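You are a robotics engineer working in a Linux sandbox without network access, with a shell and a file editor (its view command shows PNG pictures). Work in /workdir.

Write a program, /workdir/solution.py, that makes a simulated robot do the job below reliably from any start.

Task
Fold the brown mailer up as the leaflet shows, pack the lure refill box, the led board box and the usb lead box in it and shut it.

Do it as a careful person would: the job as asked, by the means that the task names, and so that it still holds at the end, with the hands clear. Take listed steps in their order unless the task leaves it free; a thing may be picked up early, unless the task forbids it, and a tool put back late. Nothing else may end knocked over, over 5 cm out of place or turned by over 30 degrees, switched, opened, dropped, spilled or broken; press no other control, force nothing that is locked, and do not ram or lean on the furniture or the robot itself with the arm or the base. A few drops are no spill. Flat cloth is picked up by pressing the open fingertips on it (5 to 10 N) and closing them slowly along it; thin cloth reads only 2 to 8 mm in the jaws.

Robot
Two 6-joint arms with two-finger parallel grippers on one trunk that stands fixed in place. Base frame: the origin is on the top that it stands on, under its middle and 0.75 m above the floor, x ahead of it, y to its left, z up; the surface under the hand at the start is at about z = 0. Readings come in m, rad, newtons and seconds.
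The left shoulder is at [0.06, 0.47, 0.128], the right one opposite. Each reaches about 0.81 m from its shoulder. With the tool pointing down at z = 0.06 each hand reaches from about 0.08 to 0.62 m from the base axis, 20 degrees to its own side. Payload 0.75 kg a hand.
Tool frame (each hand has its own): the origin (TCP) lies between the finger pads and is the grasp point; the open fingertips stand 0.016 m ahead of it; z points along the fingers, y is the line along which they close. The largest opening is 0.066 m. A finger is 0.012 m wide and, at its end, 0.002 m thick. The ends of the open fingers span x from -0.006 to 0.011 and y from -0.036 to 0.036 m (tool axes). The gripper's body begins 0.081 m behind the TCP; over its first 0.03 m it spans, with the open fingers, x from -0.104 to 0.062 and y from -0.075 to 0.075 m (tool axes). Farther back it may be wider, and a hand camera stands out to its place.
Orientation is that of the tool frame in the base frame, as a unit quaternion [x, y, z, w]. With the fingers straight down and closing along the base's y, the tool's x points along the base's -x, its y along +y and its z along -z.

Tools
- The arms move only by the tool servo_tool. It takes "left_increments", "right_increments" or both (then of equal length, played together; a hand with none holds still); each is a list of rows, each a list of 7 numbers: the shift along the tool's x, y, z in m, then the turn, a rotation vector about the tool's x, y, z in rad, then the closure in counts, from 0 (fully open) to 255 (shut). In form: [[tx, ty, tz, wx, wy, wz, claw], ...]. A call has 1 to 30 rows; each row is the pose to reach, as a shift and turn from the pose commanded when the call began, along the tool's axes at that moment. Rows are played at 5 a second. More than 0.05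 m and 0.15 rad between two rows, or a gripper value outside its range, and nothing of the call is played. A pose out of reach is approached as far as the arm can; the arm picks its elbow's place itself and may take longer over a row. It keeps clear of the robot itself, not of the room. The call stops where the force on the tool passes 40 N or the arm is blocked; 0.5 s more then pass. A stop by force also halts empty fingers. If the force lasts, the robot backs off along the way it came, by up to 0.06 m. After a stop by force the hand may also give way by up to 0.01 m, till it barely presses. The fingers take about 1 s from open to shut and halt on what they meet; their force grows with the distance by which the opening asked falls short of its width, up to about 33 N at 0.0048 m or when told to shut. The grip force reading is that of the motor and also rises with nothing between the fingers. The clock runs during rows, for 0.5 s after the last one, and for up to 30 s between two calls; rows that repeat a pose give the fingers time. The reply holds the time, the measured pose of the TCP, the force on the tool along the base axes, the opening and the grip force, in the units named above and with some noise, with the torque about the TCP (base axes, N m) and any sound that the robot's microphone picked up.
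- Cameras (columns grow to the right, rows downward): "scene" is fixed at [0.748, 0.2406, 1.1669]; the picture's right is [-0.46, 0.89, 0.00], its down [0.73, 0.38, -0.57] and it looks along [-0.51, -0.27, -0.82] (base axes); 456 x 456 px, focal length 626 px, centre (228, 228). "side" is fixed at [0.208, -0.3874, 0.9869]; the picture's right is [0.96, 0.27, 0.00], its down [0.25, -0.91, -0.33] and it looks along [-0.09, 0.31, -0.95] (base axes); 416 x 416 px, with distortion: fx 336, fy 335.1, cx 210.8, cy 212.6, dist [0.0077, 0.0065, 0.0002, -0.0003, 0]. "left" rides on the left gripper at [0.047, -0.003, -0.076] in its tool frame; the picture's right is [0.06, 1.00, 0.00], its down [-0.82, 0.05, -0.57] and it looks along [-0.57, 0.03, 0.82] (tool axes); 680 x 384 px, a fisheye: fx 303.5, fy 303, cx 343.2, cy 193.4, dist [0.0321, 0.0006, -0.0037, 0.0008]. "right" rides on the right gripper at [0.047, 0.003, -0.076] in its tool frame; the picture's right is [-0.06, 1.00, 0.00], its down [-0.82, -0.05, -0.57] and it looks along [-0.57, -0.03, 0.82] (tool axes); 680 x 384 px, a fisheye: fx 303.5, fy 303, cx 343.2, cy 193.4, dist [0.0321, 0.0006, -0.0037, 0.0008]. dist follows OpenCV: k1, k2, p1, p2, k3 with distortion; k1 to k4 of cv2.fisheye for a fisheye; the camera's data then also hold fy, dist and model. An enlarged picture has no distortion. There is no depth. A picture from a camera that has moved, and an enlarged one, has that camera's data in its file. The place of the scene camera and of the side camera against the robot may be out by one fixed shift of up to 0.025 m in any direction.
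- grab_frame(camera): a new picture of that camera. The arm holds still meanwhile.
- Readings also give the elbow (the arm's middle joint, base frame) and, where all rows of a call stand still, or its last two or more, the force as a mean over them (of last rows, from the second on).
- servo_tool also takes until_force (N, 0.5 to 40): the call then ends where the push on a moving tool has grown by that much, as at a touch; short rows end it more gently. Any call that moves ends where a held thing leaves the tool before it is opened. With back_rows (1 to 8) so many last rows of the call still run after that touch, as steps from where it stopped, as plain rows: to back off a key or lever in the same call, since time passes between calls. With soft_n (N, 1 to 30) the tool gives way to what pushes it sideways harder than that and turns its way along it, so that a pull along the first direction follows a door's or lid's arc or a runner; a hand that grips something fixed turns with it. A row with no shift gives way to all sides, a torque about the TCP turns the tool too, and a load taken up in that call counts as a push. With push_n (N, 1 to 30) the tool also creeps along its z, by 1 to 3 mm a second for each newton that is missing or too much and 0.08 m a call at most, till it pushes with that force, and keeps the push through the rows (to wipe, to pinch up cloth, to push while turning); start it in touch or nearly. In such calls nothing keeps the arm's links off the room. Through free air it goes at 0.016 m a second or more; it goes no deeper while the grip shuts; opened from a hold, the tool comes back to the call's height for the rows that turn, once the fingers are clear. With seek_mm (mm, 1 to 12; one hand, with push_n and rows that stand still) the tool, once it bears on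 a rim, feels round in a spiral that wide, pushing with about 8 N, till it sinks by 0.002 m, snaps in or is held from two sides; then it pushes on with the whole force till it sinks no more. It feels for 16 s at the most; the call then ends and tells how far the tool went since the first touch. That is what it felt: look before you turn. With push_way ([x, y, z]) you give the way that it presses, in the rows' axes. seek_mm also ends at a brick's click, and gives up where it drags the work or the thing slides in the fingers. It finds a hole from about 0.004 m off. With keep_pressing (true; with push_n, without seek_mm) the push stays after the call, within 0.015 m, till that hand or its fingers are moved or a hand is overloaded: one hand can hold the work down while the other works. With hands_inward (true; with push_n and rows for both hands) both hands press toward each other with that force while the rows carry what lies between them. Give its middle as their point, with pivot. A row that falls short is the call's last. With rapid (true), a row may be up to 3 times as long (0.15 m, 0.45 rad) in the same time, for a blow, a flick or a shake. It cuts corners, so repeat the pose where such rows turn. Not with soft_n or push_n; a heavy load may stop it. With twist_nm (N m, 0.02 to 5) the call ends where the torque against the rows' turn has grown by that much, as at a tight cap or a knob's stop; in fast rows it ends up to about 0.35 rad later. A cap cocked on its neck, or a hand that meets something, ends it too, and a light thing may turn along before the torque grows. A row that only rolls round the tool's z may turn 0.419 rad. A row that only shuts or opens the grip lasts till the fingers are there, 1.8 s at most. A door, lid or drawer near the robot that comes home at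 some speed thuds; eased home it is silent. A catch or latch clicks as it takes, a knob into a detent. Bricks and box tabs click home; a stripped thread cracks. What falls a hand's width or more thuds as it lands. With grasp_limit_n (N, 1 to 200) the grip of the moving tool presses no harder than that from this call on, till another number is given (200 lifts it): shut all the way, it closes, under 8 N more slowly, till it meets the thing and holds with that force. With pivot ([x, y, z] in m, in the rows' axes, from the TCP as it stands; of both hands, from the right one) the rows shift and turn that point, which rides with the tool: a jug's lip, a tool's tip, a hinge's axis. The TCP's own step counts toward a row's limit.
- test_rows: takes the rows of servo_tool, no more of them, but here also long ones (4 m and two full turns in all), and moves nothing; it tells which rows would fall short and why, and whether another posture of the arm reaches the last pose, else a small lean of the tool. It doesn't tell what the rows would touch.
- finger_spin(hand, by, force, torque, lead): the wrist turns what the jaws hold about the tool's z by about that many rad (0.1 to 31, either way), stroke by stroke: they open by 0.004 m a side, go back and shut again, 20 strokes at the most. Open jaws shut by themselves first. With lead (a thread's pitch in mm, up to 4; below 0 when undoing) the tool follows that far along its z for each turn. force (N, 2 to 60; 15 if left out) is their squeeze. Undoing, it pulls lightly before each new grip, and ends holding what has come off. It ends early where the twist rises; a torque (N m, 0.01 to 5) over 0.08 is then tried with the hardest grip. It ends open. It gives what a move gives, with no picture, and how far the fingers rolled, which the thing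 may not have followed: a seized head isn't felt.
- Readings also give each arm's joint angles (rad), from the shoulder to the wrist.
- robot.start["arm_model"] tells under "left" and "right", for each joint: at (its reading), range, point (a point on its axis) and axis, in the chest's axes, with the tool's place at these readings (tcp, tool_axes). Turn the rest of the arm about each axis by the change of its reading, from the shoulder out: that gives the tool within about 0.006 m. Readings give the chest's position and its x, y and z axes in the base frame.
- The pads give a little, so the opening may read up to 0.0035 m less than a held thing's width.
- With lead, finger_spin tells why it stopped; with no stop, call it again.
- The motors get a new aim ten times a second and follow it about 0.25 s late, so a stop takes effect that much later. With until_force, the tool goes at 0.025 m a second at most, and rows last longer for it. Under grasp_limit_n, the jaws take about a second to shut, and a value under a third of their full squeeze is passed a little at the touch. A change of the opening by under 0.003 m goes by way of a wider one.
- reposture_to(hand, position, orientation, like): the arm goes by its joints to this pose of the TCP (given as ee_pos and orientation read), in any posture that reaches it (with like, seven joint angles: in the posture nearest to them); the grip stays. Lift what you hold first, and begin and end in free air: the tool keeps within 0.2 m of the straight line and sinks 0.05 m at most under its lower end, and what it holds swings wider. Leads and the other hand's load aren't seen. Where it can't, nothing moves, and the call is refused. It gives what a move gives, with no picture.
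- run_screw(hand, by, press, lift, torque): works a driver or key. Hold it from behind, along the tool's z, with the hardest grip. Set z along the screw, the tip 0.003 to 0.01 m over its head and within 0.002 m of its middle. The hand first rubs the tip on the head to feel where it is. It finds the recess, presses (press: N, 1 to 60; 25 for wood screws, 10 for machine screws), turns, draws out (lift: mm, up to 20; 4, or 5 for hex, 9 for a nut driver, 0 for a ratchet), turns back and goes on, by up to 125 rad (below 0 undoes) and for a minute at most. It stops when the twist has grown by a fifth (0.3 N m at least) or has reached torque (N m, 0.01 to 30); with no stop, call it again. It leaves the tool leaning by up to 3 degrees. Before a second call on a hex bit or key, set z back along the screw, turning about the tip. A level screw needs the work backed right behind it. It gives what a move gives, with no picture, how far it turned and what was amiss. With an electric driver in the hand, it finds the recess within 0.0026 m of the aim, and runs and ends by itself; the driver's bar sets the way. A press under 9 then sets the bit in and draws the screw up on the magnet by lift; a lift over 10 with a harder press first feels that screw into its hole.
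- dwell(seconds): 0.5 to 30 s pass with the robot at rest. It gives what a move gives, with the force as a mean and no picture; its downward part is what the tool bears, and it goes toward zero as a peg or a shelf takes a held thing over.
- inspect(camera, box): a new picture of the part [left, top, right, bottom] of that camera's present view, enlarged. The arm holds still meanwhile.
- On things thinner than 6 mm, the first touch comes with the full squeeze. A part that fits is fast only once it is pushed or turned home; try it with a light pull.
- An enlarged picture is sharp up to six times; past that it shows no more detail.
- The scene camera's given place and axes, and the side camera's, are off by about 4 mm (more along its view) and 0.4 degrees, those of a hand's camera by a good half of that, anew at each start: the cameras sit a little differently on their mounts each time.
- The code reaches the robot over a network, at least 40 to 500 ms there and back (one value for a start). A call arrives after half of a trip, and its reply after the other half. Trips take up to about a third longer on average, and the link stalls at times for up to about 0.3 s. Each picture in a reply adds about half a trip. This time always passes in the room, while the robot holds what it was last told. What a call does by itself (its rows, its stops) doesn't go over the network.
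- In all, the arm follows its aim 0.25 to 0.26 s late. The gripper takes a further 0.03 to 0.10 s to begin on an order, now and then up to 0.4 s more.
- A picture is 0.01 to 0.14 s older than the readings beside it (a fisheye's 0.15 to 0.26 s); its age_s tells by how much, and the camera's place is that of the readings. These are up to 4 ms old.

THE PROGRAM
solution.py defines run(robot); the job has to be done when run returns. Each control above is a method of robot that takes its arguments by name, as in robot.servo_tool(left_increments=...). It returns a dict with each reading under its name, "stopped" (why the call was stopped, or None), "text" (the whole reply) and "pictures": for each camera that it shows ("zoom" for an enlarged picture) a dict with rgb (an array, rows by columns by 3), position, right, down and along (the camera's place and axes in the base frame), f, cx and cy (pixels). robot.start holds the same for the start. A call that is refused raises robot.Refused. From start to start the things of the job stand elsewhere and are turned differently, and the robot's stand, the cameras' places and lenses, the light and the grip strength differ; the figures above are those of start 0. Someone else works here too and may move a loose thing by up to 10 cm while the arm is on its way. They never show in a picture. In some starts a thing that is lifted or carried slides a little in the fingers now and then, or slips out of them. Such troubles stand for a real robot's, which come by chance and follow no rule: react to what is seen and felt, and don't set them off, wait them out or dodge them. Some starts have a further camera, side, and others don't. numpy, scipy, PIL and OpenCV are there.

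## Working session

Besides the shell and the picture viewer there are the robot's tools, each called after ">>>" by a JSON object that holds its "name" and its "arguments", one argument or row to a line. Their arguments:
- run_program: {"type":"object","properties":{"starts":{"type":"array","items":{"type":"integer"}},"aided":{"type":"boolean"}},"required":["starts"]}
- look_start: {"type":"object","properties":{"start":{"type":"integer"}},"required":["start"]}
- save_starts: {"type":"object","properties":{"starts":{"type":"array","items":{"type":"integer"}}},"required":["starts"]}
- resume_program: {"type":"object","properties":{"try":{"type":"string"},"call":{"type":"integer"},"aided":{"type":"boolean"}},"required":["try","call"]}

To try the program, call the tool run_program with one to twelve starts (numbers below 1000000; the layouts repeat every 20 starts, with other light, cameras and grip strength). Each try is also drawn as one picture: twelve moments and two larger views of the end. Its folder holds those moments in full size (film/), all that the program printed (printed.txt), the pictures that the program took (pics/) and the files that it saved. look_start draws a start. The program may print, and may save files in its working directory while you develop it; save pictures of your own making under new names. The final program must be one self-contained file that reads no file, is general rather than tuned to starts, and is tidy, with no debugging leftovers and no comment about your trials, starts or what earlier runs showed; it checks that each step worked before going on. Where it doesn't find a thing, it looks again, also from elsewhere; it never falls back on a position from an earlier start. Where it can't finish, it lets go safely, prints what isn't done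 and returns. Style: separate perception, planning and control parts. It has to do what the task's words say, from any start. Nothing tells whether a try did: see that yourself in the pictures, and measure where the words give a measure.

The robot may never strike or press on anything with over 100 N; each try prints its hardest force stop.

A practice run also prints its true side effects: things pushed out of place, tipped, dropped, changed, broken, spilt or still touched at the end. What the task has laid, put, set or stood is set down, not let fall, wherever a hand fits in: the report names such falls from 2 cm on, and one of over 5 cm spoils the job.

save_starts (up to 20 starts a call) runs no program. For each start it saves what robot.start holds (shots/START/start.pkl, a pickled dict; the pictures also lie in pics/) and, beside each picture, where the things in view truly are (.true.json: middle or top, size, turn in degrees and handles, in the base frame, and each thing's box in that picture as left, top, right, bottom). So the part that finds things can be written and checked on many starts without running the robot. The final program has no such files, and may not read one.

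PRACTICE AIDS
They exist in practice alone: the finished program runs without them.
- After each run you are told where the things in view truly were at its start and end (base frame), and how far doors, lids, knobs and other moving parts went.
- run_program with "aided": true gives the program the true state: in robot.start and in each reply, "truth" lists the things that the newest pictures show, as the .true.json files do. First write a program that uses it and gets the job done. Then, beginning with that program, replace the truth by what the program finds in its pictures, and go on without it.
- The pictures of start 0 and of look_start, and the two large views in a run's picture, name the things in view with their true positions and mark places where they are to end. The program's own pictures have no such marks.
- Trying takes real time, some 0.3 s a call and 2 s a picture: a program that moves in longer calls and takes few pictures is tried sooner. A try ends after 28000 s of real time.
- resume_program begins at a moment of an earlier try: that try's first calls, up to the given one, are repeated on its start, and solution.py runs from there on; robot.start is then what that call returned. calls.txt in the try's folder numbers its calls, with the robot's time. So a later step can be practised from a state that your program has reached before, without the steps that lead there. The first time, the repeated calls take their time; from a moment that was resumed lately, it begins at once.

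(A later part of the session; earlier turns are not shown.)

>>> {"name": "run_program", "arguments": {
  "starts": [8,4],
  "aided": true
}}

```text
start 8: the program ran to its end; ended at 954 s after 380 calls; force stops 0; side effects: none; picture: runs/034_start8/film.png
truly, at the start (base frame, m): brown mailer middle [0.206, -0.016, 0.002], turned -109.0 degrees; lure refill box middle [0.133, -0.321, 0.02], turned -94.0 degrees; brown mailer inside top [0.21, -0.018, 0.003], turned -109.0 degrees; led board box middle [0.221, -0.322, 0.02], turned -91.0 degrees; usb lead box middle [0.309, -0.322, 0.021], turned -87.0 degrees; spares board middle [0.221, -0.322, 0.006], turned -91.0 degrees; brown mailer right lid wing middle [0.338, -0.172, 0.002], turned to 0.0 degrees (shut 90.0, open 0.0); brown mailer right back ear middle [0.251, -0.153, 0.002], turned to 0.0 degrees (shut 90.0, open 0.0); brown mailer right inner wall middle [0.143, -0.2, 0.002], turned to 0.0 degrees (shut 90.0, open 0.0); brown mailer left inner wall middle [0.269, 0.167, 0.002], turned to 0.0 degrees (shut 90.0, open 0.0); brown mailer right wall top middle [0.154, -0.168, 0.002], turned to 0.0 degrees (shut 90.0, open 0.0); brown mailer right outer wall middle [0.166, -0.135, 0.002], turned to -0.0 degrees (shut 90.0, open 0.0); brown mailer left wall top middle [0.258, 0.135, 0.002], turned to 0.0 degrees (shut 90.0, open 0.0); brown mailer lid middle [0.371, -0.073, 0.002], turned to -0.0 degrees (shut 90.0, open 0.0); brown mailer tuck flap middle [0.449, -0.099, 0.002], turned to -0.0 degrees (shut 90.0, open 0.0); brown mailer back wall middle [0.29, -0.045, 0.002], turned to -0.0 degrees (shut 90.0, open 0.0)
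truly, at the end (base frame, m): brown mailer middle [0.25, 0.278, 0.055], turned -158.0 degrees; lure refill box middle [0.134, -0.324, 0.02], turned -94.0 degrees; brown mailer inside top [0.251, 0.275, 0.051], turned -158.0 degrees; led board box middle [0.222, -0.325, 0.02], turned -91.0 degrees; usb lead box middle [0.31, -0.326, 0.021], turned -87.0 degrees; brown mailer front wall middle [0.252, 0.273, 0.127], turned to 72.8 degrees (shut 90.0, open 0.0); brown mailer left front ear middle [0.348, 0.296, 0.107], turned to 73.3 degrees (shut 90.0, open 0.0); brown mailer right front ear middle [0.166, 0.224, 0.107], turned to 70.6 degrees (shut 90.0, open 0.0); spares board middle [0.222, -0.325, 0.006], turned -91.0 degrees; brown mailer left outer wall middle [0.364, 0.299, 0.063], turned to 50.8 degrees (shut 90.0, open 0.0); brown mailer left wall top middle [0.394, 0.283, 0.072], turned to 9.4 degrees (shut 90.0, open 0.0); brown mailer right outer wall middle [0.134, 0.231, 0.055], turned to 0.9 degrees (shut 90.0, open 0.0); brown mailer left inner wall middle [0.387, 0.253, 0.082], turned to 67.1 degrees (shut 90.0, open 0.0); brown mailer right wall top middle [0.102, 0.217, 0.055], turned to 0.9 degrees (shut 90.0, open 0.0); brown mailer left back ear middle [0.36, 0.268, 0.025], turned to 71.3 degrees (shut 90.0, open 0.0); brown mailer right inner wall middle [0.083, 0.19, 0.062], turned to 35.1 degrees (shut 90.0, open 0.0)
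truly, parts that move: brown mailer right lid wing turns from 90 (shut) to 0 (open) degrees: 0 at the start, 0 to 1.3 on the way, 1.3 at the end; brown mailer right back ear turns from 90 (shut) to 0 (open) degrees: 0 at the start, -14.7 to 124.4 on the way, 65.1 at the end; brown mailer right inner wall turns from 90 (shut) to 0 (open) degrees: 0 at the start, 0 to 70.6 on the way, 35.1 at the end; brown mailer left inner wall turns from 90 (shut) to 0 (open) degrees: 0 at the start, 0 to 122.6 on the way, 67.1 at the end; brown mailer right wall top turns from 90 (shut) to 0 (open) degrees: 0 at the start, -2 to 0.9 on the way, 0.9 at the end; brown mailer right outer wall turns from 90 (shut) to 0 (open) degrees: -0 at the start, -5.5 to 0.9 on the way, 0.9 at the end; brown mailer left wall top turns from 90 (shut) to 0 (open) degrees: 0 at the start, -1.2 to 22.2 on the way, 9.4 at the end; brown mailer lid turns from 90 (shut) to 0 (open) degrees: -0 at the start, -1.4 to 10.1 on the way, -0.1 at the end

start 4: the program ran to its end; ended at 384 s after 165 calls; force stops 0; side effects: none; picture: runs/034_start4/film.png
truly, at the start (base frame, m): brown mailer middle [0.269, -0.15, 0.002], turned 112.0 degrees; lure refill box middle [0.355, 0.206, 0.02], turned 37.0 degrees; brown mailer inside top [0.265, -0.152, 0.003], turned 112.0 degrees; led board box middle [0.298, 0.272, 0.02], turned 40.0 degrees; usb lead box middle [0.241, 0.339, 0.021], turned 44.0 degrees; brown mailer front wall middle [0.35, -0.117, 0.002], turned to 0.0 degrees (shut 90.0, open 0.0); brown mailer right front ear middle [0.305, -0.011, 0.002], turned to -0.0 degrees (shut 90.0, open 0.0); brown mailer right outer wall middle [0.221, -0.035, 0.002], turned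 to -0.0 degrees (shut 90.0, open 0.0); brown mailer right wall top middle [0.208, -0.002, 0.002], turned to 0.0 degrees (shut 90.0, open 0.0); brown mailer left front ear middle [0.392, -0.224, 0.002], turned to -0.0 degrees (shut 90.0, open 0.0); brown mailer right inner wall middle [0.195, 0.029, 0.002], turned to 0.0 degrees (shut 90.0, open 0.0); brown mailer right back ear middle [0.145, -0.077, 0.002], turned to 0.0 degrees (shut 90.0, open 0.0); brown mailer back wall middle [0.187, -0.184, 0.002], turned to -0.0 degrees (shut 90.0, open 0.0); brown mailer left outer wall middle [0.316, -0.266, 0.002], turned to -0.0 degrees (shut 90.0, open 0.0); brown mailer left wall top middle [0.329, -0.298, 0.002], turned to 0.0 degrees (shut 90.0, open 0.0); spares board middle [0.298, 0.272, 0.006], turned 40.0 degrees
truly, at the end (base frame, m): brown mailer middle [0.282, 0.016, 0.002], turned 150.0 degrees; lure refill box middle [0.355, 0.206, 0.02], turned 37.0 degrees; brown mailer inside top [0.28, 0.013, 0.003], turned 150.0 degrees; led board box middle [0.298, 0.272, 0.02], turned 40.0 degrees; usb lead box middle [0.241, 0.339, 0.021], turned 44.0 degrees; brown mailer left inner wall middle [0.445, -0.08, 0.017], turned to 30.9 degrees (shut 90.0, open 0.0); brown mailer left wall top middle [0.42, -0.064, 0.002], turned to -0.0 degrees (shut 90.0, open 0.0); brown mailer left outer wall middle [0.39, -0.047, 0.002], turned to -0.0 degrees (shut 90.0, open 0.0); brown mailer left front ear middle [0.412, 0.012, 0.031], turned to -0.3 degrees (shut 90.0, open 0.0); brown mailer left back ear middle [0.341, -0.11, 0.021], turned to 0.4 degrees (shut 90.0, open 0.0); brown mailer left lid wing middle [0.299, -0.163, 0.079], turned to 0.3 degrees (shut 90.0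, open 0.0); brown mailer front wall middle [0.313, 0.07, 0.032], turned to 78.9 degrees (shut 90.0, open 0.0); brown mailer back wall middle [0.241, -0.053, 0.022], turned to 40.6 degrees (shut 90.0, open 0.0); brown mailer lid middle [0.208, -0.11, 0.078], turned to 0.0 degrees (shut 90.0, open 0.0); brown mailer tuck flap middle [0.181, -0.156, 0.139], turned to 24.7 degrees (shut 90.0, open 0.0); brown mailer right front ear middle [0.214, 0.128, 0.031], turned to -0.3 degrees (shut 90.0, open 0.0)
truly, parts that move: brown mailer front wall turns from 90 (shut) to 0 (open) degrees: 0 at the start, 0 to 140.9 on the way, 78.9 at the end; brown mailer right front ear turns from 90 (shut) to 0 (open) degrees: -0 at the start, -12.4 to 0.1 on the way, -0.3 at the end; brown mailer right outer wall turns from 90 (shut) to 0 (open) degrees: -0 at the start, -0.2 to 0.4 on the way, 0.1 at the end; brown mailer right wall top turns from 90 (shut) to 0 (open) degrees: 0 at the start, -0.1 to 1.1 on the way, 0.3 at the end; brown mailer left front ear turns from 90 (shut) to 0 (open) degrees: -0 at the start, -12.4 to -0 on the way, -0.3 at the end; brown mailer right inner wall turns from 90 (shut) to 0 (open) degrees: 0 at the start, 0 to 52.4 on the way, 23.2 at the end; brown mailer right back ear turns from 90 (shut) to 0 (open) degrees: 0 at the start, 0 to 0.3 on the way, 0.3 at the end; brown mailer back wall turns from 90 (shut) to 0 (open) degrees: -0 at the start, -0.4 to 97.1 on the way, 40.6 at the end
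```

```bash
cd /workdir; cut -c1-230 runs/034_start8/out.txt | grep -v "glance sh.*mv.*\]$" | tail -150
```

```text
[112] fold r tip [-39.1 231.   18.8] err [-2.3 -8.9 -7.1] F [ 1. -1. 18.] op 43.3
    snap 113 | FW=78? LIW=32 TF=13 | [152, 93, 2] 158 t0
  [116] glance sh0.96 mv [ -2.3 -10.1  -0. ] BAD LWT=28/-0 LIW=0/32 TF~2
== FW=74 TF=13 LWT=28 call 116 t=275 cpu=22 | FW=78? LIW=32 TF=13 | [153, 91, 2] 158 t0
 plan ('overfold', 'front') 0.0 L:alo=0,asi=0,fli=-1 0s
  [119] glance sh0.85 mv [-1.6 -0.9 -0.3] BAD LWT=28/-0 LIW=0/32
[122] fold l tip [  2.7 -28.4  10.3] err [ 0.7 -2.6  0.8] F [  5. -14.  26.] op 26.8
    snap 123 | FW=139 LFE=-8 LIW=32 RFE=-8 TF=13? | [152, 92, 2] 158 t0
  [127] glance sh0.93 mv [0.1 2.6 0.4] BAD LWT=27/-0 LIW=0/32 FW~1
== FW=83 TF=13 LWT=27 call 127 t=311 cpu=23 | FW=83 LIW=32 TF=13? | [153, 89, 2] 158 t0
 plan ('lift', 'tuck') 1.28 R:alo=-35,asi=0,fli=-1 0s
  [130] glance sh1.00 mv [-1.5 -0.6 -0.4] BAD LWT=27/-0 LIW=0/32
[133] grip r tip [-38.9 260.4   2.7] err [-2.   4.9 -0.3] F [ 0.  9. 18.] op 52.8
[134] fold r tip [-39.5 240.2  23.9] err [-2.7 -4.2 -1.6] F [-3. 13. 27.] op 52.3
    snap 135 | FW=83? LIW=32 TF=56 | [157, 93, 2] 158 t0
  [138] glance sh0.97 mv [-2.3 -2.4 -0.1] BAD LWT=25/-0 LIW=0/32 TF~2
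== FW=81 TF=25 LWT=25 call 138 t=334 cpu=24 | FW=83? LIW=32 TF=25 | [158, 91, 2] 157 t0
 slide L:alo=40,asi=0,fli=1 [155.7  83.9 157.1] -> [235.7  83.9  67.1] 11
  [141] glance sh0.72 mv [-0.4 -1.1 -0.2] BAD LWT=25/-0 LIW=0/32
[143] grip l tip [-40.  -64.2  42.4] err [ 1.5 -1.1 -1.6] F [-0.  0. -0.] op 1.6
  [147] glance sh0.82 mv [ 4.2 -2.3  0.3] BAD LWT=27/-0 LIW=0/32 FW~1
 plan ('lift', ('top', 1)) 0.0 L:alo=0,asi=0,fli=1 3s
[152] grip l tip [180.5   1.8   2.5] err [-3.8  3.4 -1.8] F [ 8.  2. 17.] op 63.4
[153] fold l tip [168.2   1.   25. ] err [-4.2  2.6 -4.5] F [ 2.  4. 25.] op 57.7
    snap 154 | FW=81 LIW=32? RIW=49 TF=25? | [232, 80, 2] 68 t0
  [157] glance sh0.95 mv [-16.6   1.3   0.6] BAD RWT=19/-1 RIW=0/22 RWT~2
== FW=82 TF=24 LWT=28 RWT=19 call 157 t=382 cpu=28 | FW=81 LIW=32? RIW=22 TF=25? | [232, 80, 2] 68 t0
 plan ('lift', 'tuck') 0.61 L:alo=35,asi=0,fli=-1 0s
  [159] glance sh0.87 mv [ 0.4 -0.8 -0.1] BAD RWT=19/-1 RIW=0/22
[162] grip l tip [ 35.3 252.8   3. ] err [ 2.1  0.1 -0. ] F [ 3.  3. 24.] op 49.0
[163] fold l tip [ 35.8 242.2  22.6] err [ 2.5 -0.7 -1. ] F [ 7.  9. 32.] op 46.6
    snap 164 | FW=81? LIW=32? RIW=22 TF=77 | [232, 80, 2] 68 t0
  [167] glance sh0.88 mv [ 1.1 -0.8  0.2] BAD RWT=19/-1 RIW=0/22 TF~1
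== FW=82 TF=38 LWT=28 RWT=19 call 167 t=402 cpu=29 | FW=81? LIW=32? RIW=22 TF=39 | [232, 79, 2] 68 t0
 slide R:alo=40,asi=0,fli=-1 [230.3  74.4  67.8] -> [210.3 114.4 -52.2] 13
  [170] NO sh0.66 mv [-2.2 -6.7  0.1] BAD FW=86/81 LWT=28/-0 LIW=0/32 RWT=19/-1
  [173] glance sh0.91 mv [-2.8 -1.5 -0.1] BAD LWT=29/-0 LIW=0/32 RWT=19/-1
[175] grip r tip [-39.1 -64.5  42.8] err [-0.7 -2.1 -1.3] F [-6.  0.  2.] op 2.4
  [179] glance sh0.83 mv [ 5.3  1.  -0.4] BAD LWT=29/-0 LIW=0/32 RWT=18/-1 FW~1
 plan ('lift', 'back') 0.36 L:alo=-40,asi=0,fli=1 R:x=158,y=24,azi=0,lea=24,rol=315 5s
  [183] glance sh0.71 mv [-1.5 -0.6 -0.3] BAD RWT=18/-1 RIW=0/22
[186] grip r tip [163.7  23.3   1.9] err [ 4.3  0.3 -2.9] F [-7. 14. 23.] op 0.0
[188] grip l tip [-38.9 253.9  26.1] err [-0.5 -1.2 -0.7] F [ 4.  4. -2.] op 1.8
[190] fold l tip [-35.6 -10.7 199.2] err [2.6 2.9 2.3] F [-1.  3.  0.] op 1.9
    snap 191 | BW=100 FW=82 LIW=32? L=8 RIW=19 TF=8 | [213, 111, 2] -51 t0
  [197] glance sh0.88 mv [ 3.7 -6.3  1.5] BAD RWT=16/-1 RIW=0/18 BW~1
== FW=83 BW=47 TF=25 LWT=29 RWT=16 call 197 t=472 cpu=37 | BW=47 FW=82 LIW=32? RIW=18 TF=23 | [213, 111, 2] -51 t0
 slide R:alo=40,asi=0,fli=1 [210.2 104.9 -51.5] -> [270.2 -15.1  28.5] 10
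  [201] glance sh0.85 mv [ 0.4  1.9 -0.2] BAD LWT=28/-0 LIW=0/32
[203] grip r tip [-43.8 -59.5  47.2] err [-2.   2.5  3. ] F [-2.  2. -1.] op 2.0
  [207] glance sh0.80 mv [ 1.7 -2.3 -1.2] BAD LWT=29/-0 LIW=0/32 FW~1
 plan ('lift', ('top', 1)) 0.41 L:alo=0,asi=-16,fli=1 4s
  [210] glance sh0.91 mv [ 0.3  5.8 -0.3] BAD RWT=17/-1 RIW=0/18
[213] grip l tip [192.    4.9   4.5] err [ 1.9  6.3 -0.5] F [ 5. -8. 12.] op 56.2
[214] fold l tip [177.6   4.4  28.4] err [-0.8  5.9 -0.2] F [-0.  7. 24.] op 51.6
    snap 215 | BW=44 FW=82 LIW=32? RIW=71 TF=23 | [273, -11, 2] 29 t0
  [218] glance sh0.81 mv [-2.9 -2.6  2.2] BAD RWT=37/-0 RIW=0/36 ROW~90 RWT~4
== FW=82 BW=45 TF=23 LWT=29 RWT=37 call 218 t=526 cpu=43 | BW=44 FW=82 LIW=32? RIW=36 TF=23 | [273, -11, 2] 29 t0
 slide R:alo=-40,asi=0,fli=1 [269.  -14.6  29.3] -> [ 309.     5.4 -120.7] 16
  [221] glance sh0.71 mv [ 1.6 -3.6 -0.1] BAD RWT=37/-0 RIW=0/36
[223] grip r tip [ 40.7 -61.5  44.3] err [2.3 0.7 0.2] F [ 0. -0. -1.] op 1.7
  [228] glance sh0.81 mv [-0.6 -0.5 -0.1] BAD RWT=34/-0 RIW=0/36 FW~1
 plan ('overfold', 'back') 0.81 R:azi=60,lea=72,rol=135,fol=0,alo=58 L:x=-145,y=0,azi=180,lea=36,rol=45 10s
  no travel ['left', 'right'] ((25,),)
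  [233] glance sh0.76 mv [ 0.2 -0.3 -0. ] BAD LWT=29/-0 LIW=0/32
[236] grip l tip [-148.4   -2.5    2.8] err [-2.2 -1.3 -2.8] F [ 1.  2. 22.] op 0.0
[238] fold r tip [55.2 -4.9 58. ] err [-1.2  6.2  3.8] F [1. 5. 7.] op 0.0
    snap 239 | BW=140 FW=82? LBE=-8 LIW=32 L=8 RBE=-7 RIW=36? TF=23 | [309, 14, 2] -121 t0
  [245] glance sh0.91 mv [-0.2 -2.4 -0.3] BAD LWT=26/1 LIW=0/32 BW~1
== FW=82 BW=84 TF=25 LWT=26 RWT=32 call 245 t=616 cpu=62 | BW=84 FW=82? LIW=32 RIW=36? TF=24 | [308, 14, 2] -121 t0
 plan ('fold', ('back ear', -1)) 0.88 L:azi=180,lea=43,rol=180,fol=0.25,alo=95.5 R:x=60,y=-25,azi=0,lea=0,rol=225 0s
  [251] glance sh0.73 mv [-1.1 -0.3 -0.3] BAD LWT=25/1 LIW=0/32 RWT=32/-0
[254] grip r tip [ 60.8 -26.9   1.7] err [ 2.  -0.8 -1.3] F [-5. -2. 21.] op 0.0
[256] fold l tip [-73.1  22.1  39.8] err [-4.4  0.2 -5.6] F [-0.  4. -2.] op 0.0
    snap 257 | BW=77 FW=82 LBE=115 LIW=32 RIW=35? TF=24? | [308, 14, 2] -121 t0
  [262] glance sh0.85 mv [0.7 0.3 0.2] BAD LWT=25/1 LIW=0/31 LBE~1
== FW=82 BW=77 TF=27 LBE=61 LWT=25 RWT=33 call 262 t=658 cpu=65 | BW=77 FW=82 LBE=61 LIW=31 RIW=35? TF=24? | [308, 14, 2] -121 t0
 plan ('fold', ('front ear', -1)) 0.4 L:azi=195,lea=40,rol=180,fol=0,alo=-80.5 R:x=60,y=-25,azi=0,lea=0,rol=270 0s
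  [266] glance sh0.72 mv [-0.2 -0.9  0.2] BAD LWT=29/1 LIW=0/31 RWT=31/-0
[269] grip r tip [ 62.2 -26.7   1.6] err [ 2.1 -0.2 -1.4] F [-7. -2. 22.] op 0.0
[271] fold l tip [-70.6 -28.4  27.1] err [-3.7 -0.5 -3.4] F [-1.  5. -2.] op 0.0
    snap 272 | BW=77 FW=78 LBE=61 LFE=126 LIW=31 RIW=35 TF=24? | [308, 14, 2] -121 t0
  [277] glance sh0.86 mv [ 0.1 -0.   0. ] BAD LWT=25/1 LIW=5/31 RWT=31/-0 LFE~2 LIW~90
== FW=77 BW=77 TF=27 LFE=67 LBE=62 LWT=25 LIW=5 RWT=31 call 277 t=684 cpu=68 | BW=77 FW=77 LBE=61 LFE=66 LIW=31 RIW=35? TF=24? | [308, 13, 2] -121 t0
 slide R:alo=-40,asi=0,fli=1 [ 306.1    8.4 -121. ] -> [226.1 -11.6 -61. ] 7
  [280] glance sh0.91 mv [ 0.1  0.9 -0.5] BAD RWT=31/-0 RIW=0/35
[282] grip r tip [ 37.6 -64.9  42.5] err [-0.7  1.  -1. ] F [5. 1. 0.] op 2.2
  [286] glance sh0.82 mv [ 3.4  2.5 -0.1] BAD RWT=29/-0 RIW=0/35 FW~1
 plan ('fold', ('back ear', 1)) 0.55 R:azi=15,lea=58,rol=90,fol=0.25,alo=-95.5 L:x=-60,y=-25,azi=0,lea=0,rol=315 5s
  [290] glance sh0.74 mv [ 0.5 -1.7 -0.1] BAD LWT=26/1 RWT=30/-0 RIW=0/35
[293] grip l tip [-61.2 -25.9   2.5] err [-2.4  0.2 -0.5] F [ 4. -0. 26.] op 0.0
[295] fold r tip [72.7 30.  49. ] err [3.8 1.  1. ] F [ 0.  5. -2.] op 0.0
    snap 296 | BW=85 FW=76 LBE=61 LFE=66 LIW=31? RBE=124 RIW=35 TF=24? | [230, -8, 2] -61 t0
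  [301] glance sh0.79 mv [-1.5  0.2  0. ] BAD LWT=25/1 RWT=32/-0 RIW=0/35 RBE~2
== FW=77 BW=84 TF=24 LFE=67 LBE=60 LWT=25 LIW=5 RBE=66 RWT=32 call 301 t=745 cpu=77 | BW=83 FW=76 LBE=61 LFE=66 LIW=31? RBE=66 RIW=35 TF=24? | [230, -7, 2] -61 t0
 plan ('fold', ('back ear', -1)) 0.34 L:azi=225,lea=36,rol=315,fol=0,alo=95.5 R:x=60,y=-25,azi=0,lea=0,rol=225 0s
  no travel ['right', 'left'] ((25,),)
  [308] glance sh0.75 mv [ 2.1 -0.3 -0.1] BAD LWT=25/1 LIW=5/31 RFE=6/-1
[311] grip r tip [ 60.7 -27.2   1.6] err [ 1.8 -1.  -1.4] F [-5.  4. 26.] op 0.1
[313] fold l tip [-71.9  24.8  40.5] err [-4.4  0.8 -3.1] F [-4.  1.  1.] op 0.0
    snap 314 | BW=75 FW=76 LBE=124 LFE=66 LIW=31 RBE=66 RIW=35? TF=24? | [230, -8, 2] -61 t0
  [319] glance sh0.78 mv [ 0.7 -0.5  0.2] BAD LBE=74/68 LWT=25/1 LIW=5/31 LBE~2
== FW=77 BW=75 TF=24 LFE=65 LBE=74 LWT=25 LIW=5 RBE=66 RWT=32 call 319 t=793 cpu=83 | BW=75 FW=76 LBE=68 LFE=66 LIW=31 RBE=66 RIW=35? TF=24? | [230, -8, 2] -61 t0
 plan ('fold', ('front ear', 1)) 0.73 R:azi=15,lea=12,rol=180,fol=0,alo=80.5 L:x=-120,y=25,azi=240,lea=16,rol=45 1s
  [323] glance sh0.77 mv [-2.  -0.3 -0.6] BAD LWT=25/1 LIW=5/31 RWT=31/-0 RIW=0/35
[326] grip l tip [-120.8   24.3    2.8] err [-1.3  1.  -1.5] F [ 8. -1. 24.] op 0.0
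[328] fold r tip [ 72.6 -27.1  30.9] err [ 3.6  1.7 -1.8] F [ 3. -4.  1.] op 0.1
    snap 329 | BW=75 FW=79 LBE=68 LFE=66 LIW=31 RBE=66 RFE=133 RIW=35 TF=24? | [230, -9, 2] -61 t0
  [334] glance sh0.83 mv [-1.7  1.1  0.2] BAD LWT=27/1 LIW=6/31 RWT=31/-0 RIW=0/35 RFE~4
== FW=76 BW=75 TF=23 LFE=65 LBE=68 LWT=27 LIW=6 RFE=70 RBE=63 RWT=31 call 334 t=822 cpu=86 | BW=75? FW=79? LBE=68 LFE=66 LIW=31 RBE=66 RFE=71 RIW=35 TF=24? | [230, -6, 2] -61 t0
 slide R:alo=-40,asi=0,fli=1 [227.6 -12.2 -61.4] -> [ 307.6  -12.2 -121.4] 7
  [337] glance sh0.80 mv [-0.6 -0.4 -0.5] BAD RWT=31/-0 RIW=0/35
[339] grip r tip [ 40.4 -67.   42.3] err [ 2.   0.1 -0.9] F [ 3. -3. -0.] op 2.4
  [343] glance sh0.86 mv [-0.5  2.8  0.3] BAD RWT=32/-0 RIW=0/35 FW~1
 plan ('roll', ('inner', -1)) 0.32 L:alo=-12,asi=-10,fli=1 R:x=56,y=-22,azi=0,lea=0,rol=315 5s
  [347] glance sh0.79 mv [-0.7 -2.5 -0.4] BAD LWT=25/1 LIW=5/31 RWT=32/-0
[350] grip r tip [ 58.9 -21.9   1.8] err [ 1.7  1.2 -1.2] F [-7. -3. 23.] op 0.0
[352] fold l tip [-80.5  -9.3  54.5] err [-2.1  0.9  0.8] F [-1. -3.  3.] op 39.9
    snap 353 | BW=71 FW=71 LBE=89 LFE=89 LIW=97 LOW=90 LWT=12 RBE=66 RFE=71 RIW=35 TF=24? | [311, -8, 2] -121 t0
[356] finish l tip [-82.   -4.8  52.2] err [ 7.4  4.7 29.3] F [ 3. -3. 18.] op 24.3
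    snap 357 | BW=70 FW=72 LBE=90 LFE=90 LIW=121 LOW=90 LWT=12 RBE=66 RFE=71 RIW=35? TF=24 | [314, -8, 2] -122 t0
  [361] NO sh0.26 mv [-15.4   0.5  -1.6] BAD LOW=66/90 LWT=64/22 LIW=59/114 FW~90 L~90 TF~90 LFE~29 LBE~90 LLW~90 LOW~90 LWT~90 LIW~90 RLW~90
  [380] seen sh0.06 mv [-118.6  -71.9  -17.1] BAD TF=28/24 LFE=89/73 LBE=88/71 LOW=98/51 LWT=99/9 LIW=92/67 RWT=32/1 RIW=0/35 FW~90 BW~90 L~90 TF~90 LFE~90 LBE~90 LLW~90 LOW~90 LWT~90 LIW~90 RFE~90 RBE~90 RLW~90 ROW~90 RWT~90 RIW~
.py", line 75, in run
    try: f(robot)
         ~^^^^^^^
  File "solution.py", line 5, in run
    b=begin(robot,cls=Dev); b.snaps=True; b.survey(); mark(b,'cal'); b.work_off(wall_moves)
                                                                     ~~~~~~~~~~^^^^^^^^^^^^
  File "/workdir/exp.py", line 58, in work_off
    return Job.work_off(b,d)
           ~~~~~~~~~~~~^^^^^
  File "/workdir/src/h_job.py", line 119, in work_off
    tries[self.carry_out(moves).name] += 1
          ~~~~~~~~~~~~~~^^^^^^^
  File "/workdir/exp.py", line 49, in carry_out
    mv=Job.carry_out(b,moves); b.done=getattr(b,'done',[])+[mv.name]; mark(b,believed(b.mailer))
  File "/workdir/src/h_job.py", line 109, in carry_out
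    self.check([choice.side for choice in choices], move.crease)
    ~~~~~~~~~~^^^^^^^^^^^^^^^^^^^^^^^^^^^^^^^^^^^^^^^^^^^^^^^^^^
  File "/workdir/src/h_job.py", line 79, in check
    self.observe(crease)
    ~~~~~~~~~~~~^^^^^^^^
  File "/workdir/exp.py", line 27, in observe
    try: Job.observe(b,*names)
         ~~~~~~~~~~~^^^^^^^^^^
  File "/workdir/src/g_bench.py", line 146, in observe
    raise Trouble("the mailer cannot be made out")
dev.Trouble: the mailer cannot be made out
```

```bash
cd /workdir; cut -c1-200 runs/034_start4/out.txt | tail -90
```

```text
 plan ('overfold', 'front') 0.39 R:alo=-45,asi=0,fli=-1 0s
  [55] glance sh0.94 mv [-0.5 -0.1 -0.2]
[58] fold r tip [ 41.4 -29.2   9.4] err [-5.3  1.9  0.4] F [ 1. -7. 19.] op 22.9
    snap 59 | FW=139 LFE=-4 RFE=-4 | [200, -176, 2] 111 t0
  [63] glance sh0.97 mv [0.1 6.  0.2] FW~1
== FW=84 call 63 t=142 cpu=8 | FW=84 | [196, -175, 2] 111 t0
 plan ('lift', ('top', -1)) 1.12 R:alo=0,asi=0,fli=-1 0s
  [65] glance sh0.78 mv [-0.6  1.4 -0.1]
[68] grip r tip [-178.     4.4    2.3] err [ 6.3  5.9 -2. ] F [-2.  4.  6.] op 63.0
[69] fold r tip [-166.7    3.1   24.3] err [ 5.6  4.6 -5.2] F [-2. 10. 25.] op 58.2
    snap 70 | FW=84 LIW=49 | [190, -162, 2] 111 t0
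  [73] glance sh0.95 mv [15.2 -0.2  0.3] BAD LWT=19/-1 LIW=0/21 LWT~2
== FW=83 LWT=19 call 73 t=167 cpu=10 | FW=84 LIW=21 | [190, -162, 2] 111 t0
 slide R:alo=40,asi=0,fli=1 [ 192.  -162.4  111.6] -> [ 272.  -162.4  121.6] 5
  [75] glance sh0.73 mv [0.8 0.  0.1] BAD LWT=18/-1 LIW=0/21
[77] grip r tip [-41.5 -60.2  43. ] err [ 0.3  1.7 -1.2] F [-0.  1. -1.] op 1.9
  [81] glance sh0.85 mv [-1.6  2.5  0.1] BAD LWT=19/-1 LIW=0/21 FW~1
 plan ('lift', ('top', 1)) 0.09 R:alo=0,asi=0,fli=1 4s
  [83] glance sh0.75 mv [-0.1 -0.8  0.1]
[86] grip r tip [171.2  -0.3   2.4] err [-13.    1.3  -1.9] F [ 9. -3. 11.] op 64.9
[87] fold r tip [162.   -1.4  25.8] err [-10.4   0.5  -3.7] F [-7.  4. 25.] op 61.5
    snap 88 | FW=82 LIW=21? RIW=52 | [281, -179, 2] 122 t0
  [91] glance sh0.87 mv [-17.6  -2.4  -0.3] BAD RWT=21/0 RIW=0/23 RWT~1
== FW=81 LWT=18 RWT=21 call 91 t=209 cpu=14 | FW=82 LIW=21? RIW=23 | [281, -179, 2] 121 t0
 slide R:alo=40,asi=0,fli=1 [ 282.7 -178.5  121.5] -> [ 342.7 -138.5   91.5] 4
  [93] glance sh0.87 mv [-2.4  0.3 -0.2] BAD LWT=18/-1 LIW=0/21 RWT=21/0
[95] grip r tip [-41.7 -62.9  44.3] err [-0.   0.6  0.4] F [-0.  0. -1.] op 2.2
  [99] glance sh0.95 mv [ 2.6  1.7 -0. ] BAD LWT=18/-1 LIW=0/21 RWT=21/0 FW~1
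 plan ('lift', 'tuck') 0.29 R:alo=-35,asi=0,fli=1 3s
  [101] glance sh0.92 mv [-0.8 -0.5 -0.1] BAD LWT=18/-1 LIW=0/21
[104] grip r tip [-38.3 243.3   2.7] err [-4.8 -7.2 -1.5] F [-4.  6. 12.] op 56.4
[105] fold r tip [-37.3 231.6  23. ] err [-4.  -8.4 -3. ] F [-9.  1. 26.] op 53.8
    snap 106 | FW=80? LIW=21 RIW=23? TF=49 | [356, -135, 2] 92 t0
  [109] glance sh0.95 mv [  1.  -13.8   0.2] BAD LWT=18/-1 LIW=0/21 TF~2
== FW=79 TF=20 LWT=18 RWT=21 call 109 t=254 cpu=18 | FW=80? LIW=21 RIW=23? TF=22 | [353, -136, 2] 91 t0
 plan ('lift', 'tuck') 0.0 R:alo=0,asi=0,fli=1 0s
  [111] glance sh0.98 mv [1.2 0.7 0.2] BAD LWT=18/-1 RWT=21/0
[114] grip r tip [ -0.  254.6   2.2] err [-1.7  0.9 -0.8] F [-3.  4. 16.] op 50.4
[115] fold r tip [ -0.  243.6  22.6] err [-1.7  0.1 -1.7] F [-8. 11. 26.] op 48.1
    snap 116 | FW=80? LIW=21? RIW=23? TF=74 | [353, -136, 2] 91 t0
  [119] glance sh0.96 mv [-0.2 -3.7 -0.4] BAD LWT=18/-1 RWT=21/0 TF~2
== FW=80 TF=35 LWT=18 RWT=21 call 119 t=272 cpu=19 | FW=80? LIW=21? RIW=23? TF=37 | [356, -135, 2] 91 t0
 slide R:alo=40,asi=0,fli=1 [ 358.2 -134.2   91.3] -> [ 298.2 -134.2 -138.7] 14
  [121] glance sh0.92 mv [-3.  -0.6 -0.3] BAD LWT=17/-1 LIW=0/21 RWT=21/0
[123] grip r tip [-42.7 -63.8  40.7] err [-1.1  0.5 -3.1] F [ 2. -3.  1.] op 2.0
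  [127] glance sh0.88 mv [-0.1  0.6  0.1] BAD LWT=18/-1 LIW=0/21 RWT=20/0 FW~1
 plan ('lift', 'back') 0.4 R:alo=40,asi=0,fli=-1 L:x=-158,y=0,azi=240,lea=24,rol=315 4s
  [131] glance sh0.80 mv [0.7 0.9 0. ] BAD LWT=17/-1 LIW=0/21
[134] grip l tip [-163.    -6.     2.1] err [-3.4 -5.3 -2.7] F [ 1. 15. 20.] op 0.0
[136] grip r tip [ 36.7 253.9  26.2] err [-1.6 -1.2 -0.6] F [-4.  3. -1.] op 2.2
[138] fold r tip [ 36.6 -14.9 203.7] err [-1.5 -1.1  6.9] F [9. 2. 5.] op 2.2
    snap 139 | BW=97 FW=79 LIW=5 LWT=-5 L=10 RIW=23? TF=10 | [289, -129, 2] -140 t1
  [145] glance sh0.83 mv [  0.5 -11.   -1.1] BAD LWT=11/-1 LIW=0/13 BW~1
== FW=79 BW=46 TF=25 LWT=11 RWT=20 call 145 t=341 cpu=27 | BW=45 FW=79 LIW=13 RIW=23? TF=25 | [289, -129, 2] -140 t0
 slide L:alo=40,asi=0,fli=1 [ 290.9 -127.9 -139.7] -> [290.9  12.1 150.3] 8
  [148] glance sh0.78 mv [-0.9 -2.3 -0.5] BAD LWT=10/-1 LIW=0/13
[150] grip l tip [-43.  -65.1  41.6] err [-1.3 -0.5 -2.1] F [-3. -5.  0.] op 2.1
  [154] glance sh0.87 mv [ 4.7 -2.2 -0.1] BAD LWT=10/-1 LIW=0/13 FW~1
 plan ('lift', ('top', -1)) 0.4 R:alo=0,asi=16,fli=-1 3s
  [157] glance sh0.92 mv [-0.6  3.4  0.1] BAD LWT=11/-1 LIW=0/13
[160] grip r tip [-192.1    4.2    5.5] err [-0.   5.6  0.4] F [-5. -8. 11.] op 55.3
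[161] fold r tip [-177.5    4.2   29.9] err [2.6 5.8 0.9] F [-1.  8. 24.] op 50.3
    snap 162 | BW=41 FW=79 LIW=65 RIW=23? TF=25 | [283, 15, 2] 149 t0
  [165] glance sh0.93 mv [ 3.1 -1.4 -0.5] BAD LWT=27/-0 LIW=0/31 LWT~2
== FW=78 BW=42 TF=25 LWT=27 RWT=20 call 165 t=383 cpu=31 | BW=41 FW=79 LIW=31 RIW=23? TF=25 | [282, 16, 2] 150 t0
 last):
  File "/workdir/exp.py", line 75, in run
    try: f(robot)
         ~^^^^^^^
  File "solution.py", line 5, in run
    b=begin(robot,cls=Dev); b.snaps=True; b.survey(); mark(b,'cal'); b.work_off(wall_moves)
                                                                     ~~~~~~~~~~^^^^^^^^^^^^
  File "/workdir/exp.py", line 58, in work_off
    return Job.work_off(b,d)
           ~~~~~~~~~~~~^^^^^
  File "/workdir/src/h_job.py", line 119, in work_off
    tries[self.carry_out(moves).name] += 1
          ~~~~~~~~~~~~~~^^^^^^^
  File "/workdir/exp.py", line 49, in carry_out
    mv=Job.carry_out(b,moves); b.done=getattr(b,'done',[])+[mv.name]; mark(b,believed(b.mailer))
  File "/workdir/src/h_job.py", line 101, in carry_out
    move, (_, work, hold) = self.prepare(moves)
                            ~~~~~~~~~~~~^^^^^^^
  File "/workdir/exp.py", line 32, in prepare
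    t=time.process_time(); mv,p=Job.prepare(b,moves)
                                ~~~~~~~~~~~^^^^^^^^^
  File "/workdir/src/h_job.py", line 32, in prepare
    raise Trouble(f"the arms cannot get at the mailer to {' '.join(map(str, moves[0].name))}")
dev.Trouble: the arms cannot get at the mailer to overfold back
```

View /workdir/runs/034_start8/film.png

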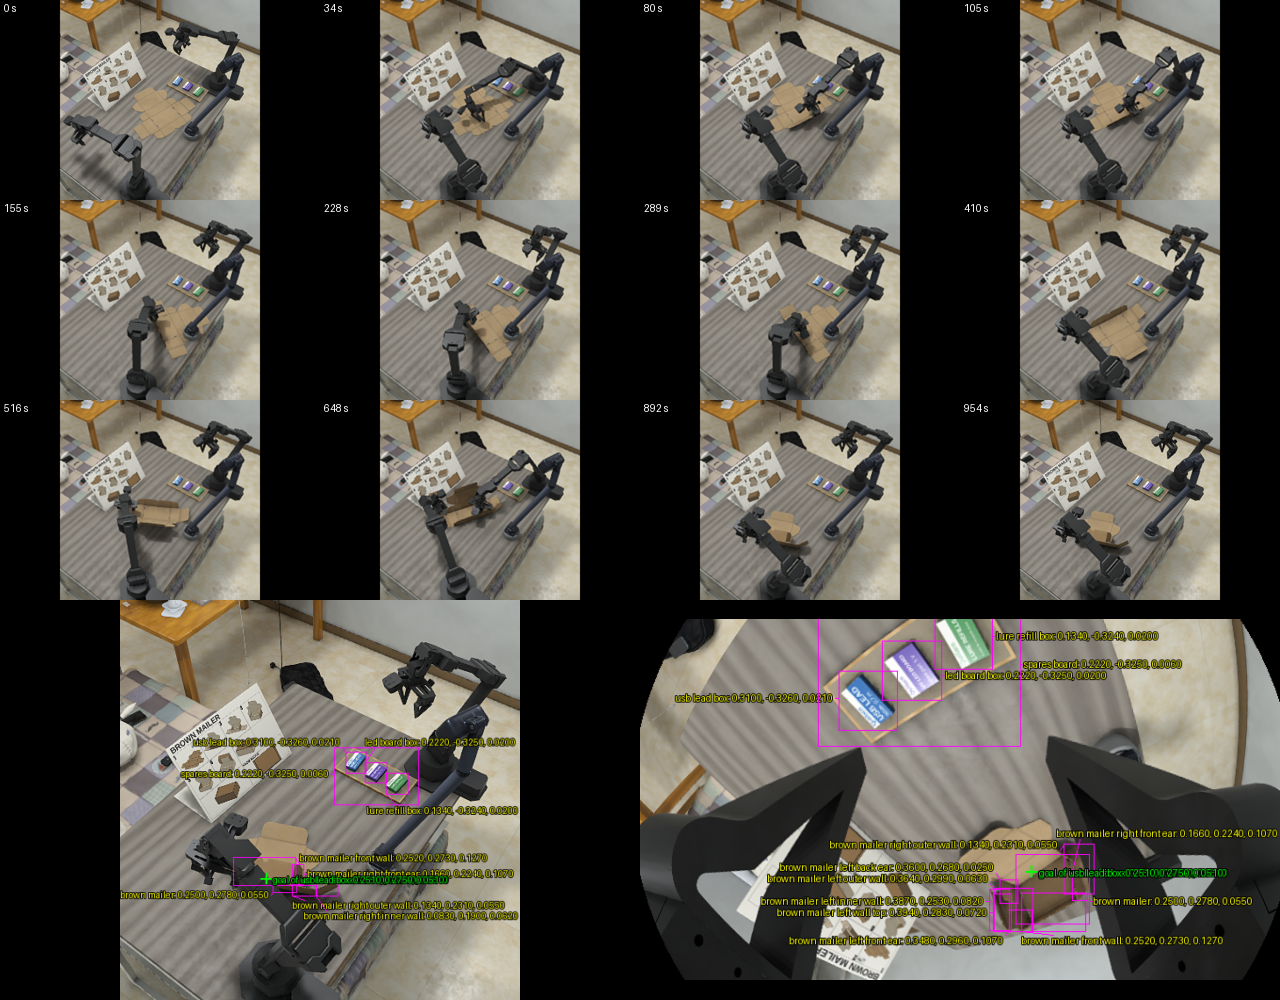

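```bash
cd /workdir; python3 -c "
import cv2,numpy as np
ims=[cv2.resize(cv2.imread(f'runs/034_start8/f{n}.png'),(640,640)) for n in (353,357)]
cv2.imwrite('my/g.png',np.hstack(ims))"; head -60 runs/034_start8/out.txt | cut -c1-180; ls runs/034_start8/ runs/034_start8/pics | head -120 | tr '\n' ' '
```

```text
== cal call 2 t=4 cpu=1 |  | [206, -16, 2] -109 t0
 plan ('lift', 'front') 0.12 R:alo=62,asi=0,fli=1 2s
  [5] glance sh1.00 mv [-1.5  0.4  0. ]
[8] grip r tip [-60.  -58.7   1.8] err [ 3.6 21.  -2.6] F [-6. -5. 12.] op 60.9
[9] fold r tip [-60.8 -48.3  21.7] err [ 3.  19.7 -7.5] F [11.  4. 19.] op 52.4
    snap 10 | FW=2 | [231, -26, 2] -111 t0
  [13] glance sh0.74 mv [-0.8 17.6 -1.8] FW~1
== FW=3 call 13 t=34 cpu=4 | FW=2 | [229, -24, 2] -110 t0
 plan ('lift', 'front') 0.15 R:alo=62,asi=0,fli=1 0s
  [15] glance sh1.00 mv [0.2 7.2 0.1]
[18] grip r tip [-59.2 -63.6   1.4] err [ 4.3 16.2 -2.9] F [-7. -7. 12.] op 61.7
[19] fold r tip [-61.5 -48.5  25.4] err [ 2.3 19.4 -3.9] F [14.  4. 23.] op 59.2
    snap 20 | FW=50 | [254, -33, 2] -114 t0
  [23] glance sh0.96 mv [-2.5 20.4 -3.6] FW~1
== FW=19 call 23 t=58 cpu=5 | FW=20 | [251, -30, 2] -114 t0
 plan ('lift', 'front') 0.0 R:alo=-30,asi=0,fli=1 0s
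  [25] glance sh0.98 mv [0.4 1.  0. ]
[28] grip r tip [ 31.7 -80.4   1.4] err [ 3.3  4.2 -1.6] F [-6. -2. 14.] op 50.0
[29] fold r tip [ 31.6 -68.5  19.7] err [ 3.1  5.  -6.7] F [ 9. -3. 20.] op 42.9
    snap 30 | FW=91 | [251, -30, 2] -114 t0
  [33] glance sh0.81 mv [-2.9  2.   0.2] FW~1
== FW=46 call 33 t=75 cpu=6 | FW=47 | [254, -30, 2] -114 t0
 plan ('lift', 'front') 0.0 R:alo=-30,asi=0,fli=1 0s
  [35] glance sh0.78 mv [ 3.   0.8 -0.1]
[38] grip r tip [ 31.8 -69.5   2. ] err [ 3.5  4.9 -1. ] F [-7. -2.  8.] op 26.2
[39] fold r tip [ 31.6 -55.2   2.8] err [ 3.1  0.6 -2. ] F [10. -7. 24.] op 2.2
    snap 40 | FW=126 | [254, -30, 2] -113 t0
  [43] glance sh0.94 mv [-2.5  4.9 -0.3] FW~1
== FW=67 call 43 t=97 cpu=7 | FW=68 | [258, -31, 2] -114 t0
 plan ('overfold', 'front') 0.0 R:alo=-45,asi=0,fli=1 0s
  [45] glance sh0.85 mv [ 1.8 -0.5 -0.1]
[48] fold r tip [ 46.8 -32.8   8.3] err [ 3.3 -0.4 -0.3] F [10. -6. 23.] op 20.8
    snap 49 | FW=137 LFE=-4 RFE=-4 | [260, -33, 2] -114 t0
  [53] glance sh0.95 mv [-0.3  4.9  0.2] FW~1
== FW=82 call 53 t=127 cpu=8 | FW=82 | [262, -32, 2] -114 t0
 slide L:alo=40,asi=0,fli=1 [ 260.8  -39.1 -114.2] -> [160.8  40.9 145.8] 12
  [56] NO sh0.63 mv [-1.5 -3.5 -0.5]
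  [59] glance sh0.90 mv [ 0.   0.2 -0.1]
[61] grip l tip [-43.5 -64.1  43. ] err [-1.7 -1.5 -1. ] F [-3. -2.  1.] op 2.6
  [65] glance sh0.80 mv [4.6 1.4 0.6] FW~1
 plan ('lift', ('top', -1)) 0.01 R:alo=0,asi=0,fli=-1 6s
  [68] glance sh0.90 mv [-1.6  0.8  0.1]
[71] grip r tip [-168.9    3.2    2.5] err [15.5  4.7 -1.8] F [-2.  3.  3.] op 56.3
[72] fold r tip [-160.    1.   22.] err [12.4  2.8 -7.5] F [ 2.  9. 18.] op 53.4
    snap 73 | FW=81 | [139, 56, 2] 147 t0
  [76] glance sh0.92 mv [20.2  2.3  0.3] LWT~2
== FW=79 call 76 t=185 cpu=15 | FW=81 | [139, 57, 2] 147 t0
 plan ('lift', ('top', -1)) 0.03 R:alo=0,asi=0,fli=-1 0s
  [78] glance sh0.96 mv [ 0.1  0.2 -0.1]
[81] grip r tip [-176.5    2.     2.5] err [ 7.9  3.5 -1.8] F [-5.  2. 15.] op 62.5
[82] fold r tip [-164.7    0.7   21.8] err [ 7.7  2.4 -7.8] F [-0.  7. 17.] op 51.7
    snap 83 | FW=81 LIW=14 | [124, 62, 2] 147 t0
  [86] glance sh0.88 mv [15.9  3.1  0.6] BAD LWT=12/-1 LIW=0/14 LWT~2
== FW=78 LWT=12 call 86 t=208 cpu=16 | FW=81 LIW=14 | [125, 63, 2] 147 t0
 slide L:alo=40,asi=0,fli=1 [123.7  56.  147.3] -> [143.7  76.  157.3] 2
  [89] glance sh0.82 mv [-2.  -1.7 -0.7] BAD LWT=11/-1 LIW=0/14
[91] grip l tip [-40.4 -65.4  41.6] err [ 1.2 -0.1 -2. ] F [-3.  2. -0.] op 1.7
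  [95] glance sh0.88 mv [-0.5 -0.5  0.9] BAD LWT=11/-1 LIW=0/14 FW~1
 plan ('lift', ('top', -1)) 0.4 R:alo=0,asi=16,fli=-1 4s
  [98] glance sh0.92 mv [-0.8  2.5 -0. ] BAD LWT=13/-1 LIW=0/14
runs/034_start8/: calls.txt f10.png f103.png f113.png f123.png f135.png f154.png f164.png f191.png f20.png f215.png f239.png f257.png f272.png f296.png f30.png f314.png f329.png f353.png f357.png f40.png f49.png f73.png f83.png film film.png o106.pkl o108.pkl o116.pkl o119.pkl o127.pkl o13.pkl o130.pkl o138.pkl o141.pkl o147.pkl o149.pkl o15.pkl o157.pkl o159.pkl o167.pkl o170.pkl o173.pkl o179.pkl o183.pkl o197.pkl o201.pkl o207.pkl o210.pkl o218.pkl o221.pkl o228.pkl o23.pkl o233.pkl o245.pkl o25.pkl o251.pkl o262.pkl o266.pkl o277.pkl o280.pkl o286.pkl o290.pkl o301.pkl o308.pkl o319.pkl o323.pkl o33.pkl o334.pkl o337.pkl o343.pkl o347.pkl o35.pkl o361.pkl o380.pkl o43.pkl o45.pkl o5.pkl o53.pkl o56.pkl o59.pkl o65.pkl o68.pkl o76.pkl o78.pkl o86.pkl o89.pkl o95.pkl o98.pkl out.txt pics printed.txt solution.py st  runs/034_start8/pics: 000_left.json 000_left.png 000_right.json 000_right.png 000_scene.json 000_scene.png 000_side.json 000_side.png 006_right.json 006_right.png 013_zoom.json 013_zoom.png 016_right.json 016_right.png 017_zoom.json 017_zoom.png 019_right.json 019_right.png 026_zoom.json 026_zoom.png 029_right.json 029_right.png 030_zoom.json 
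```

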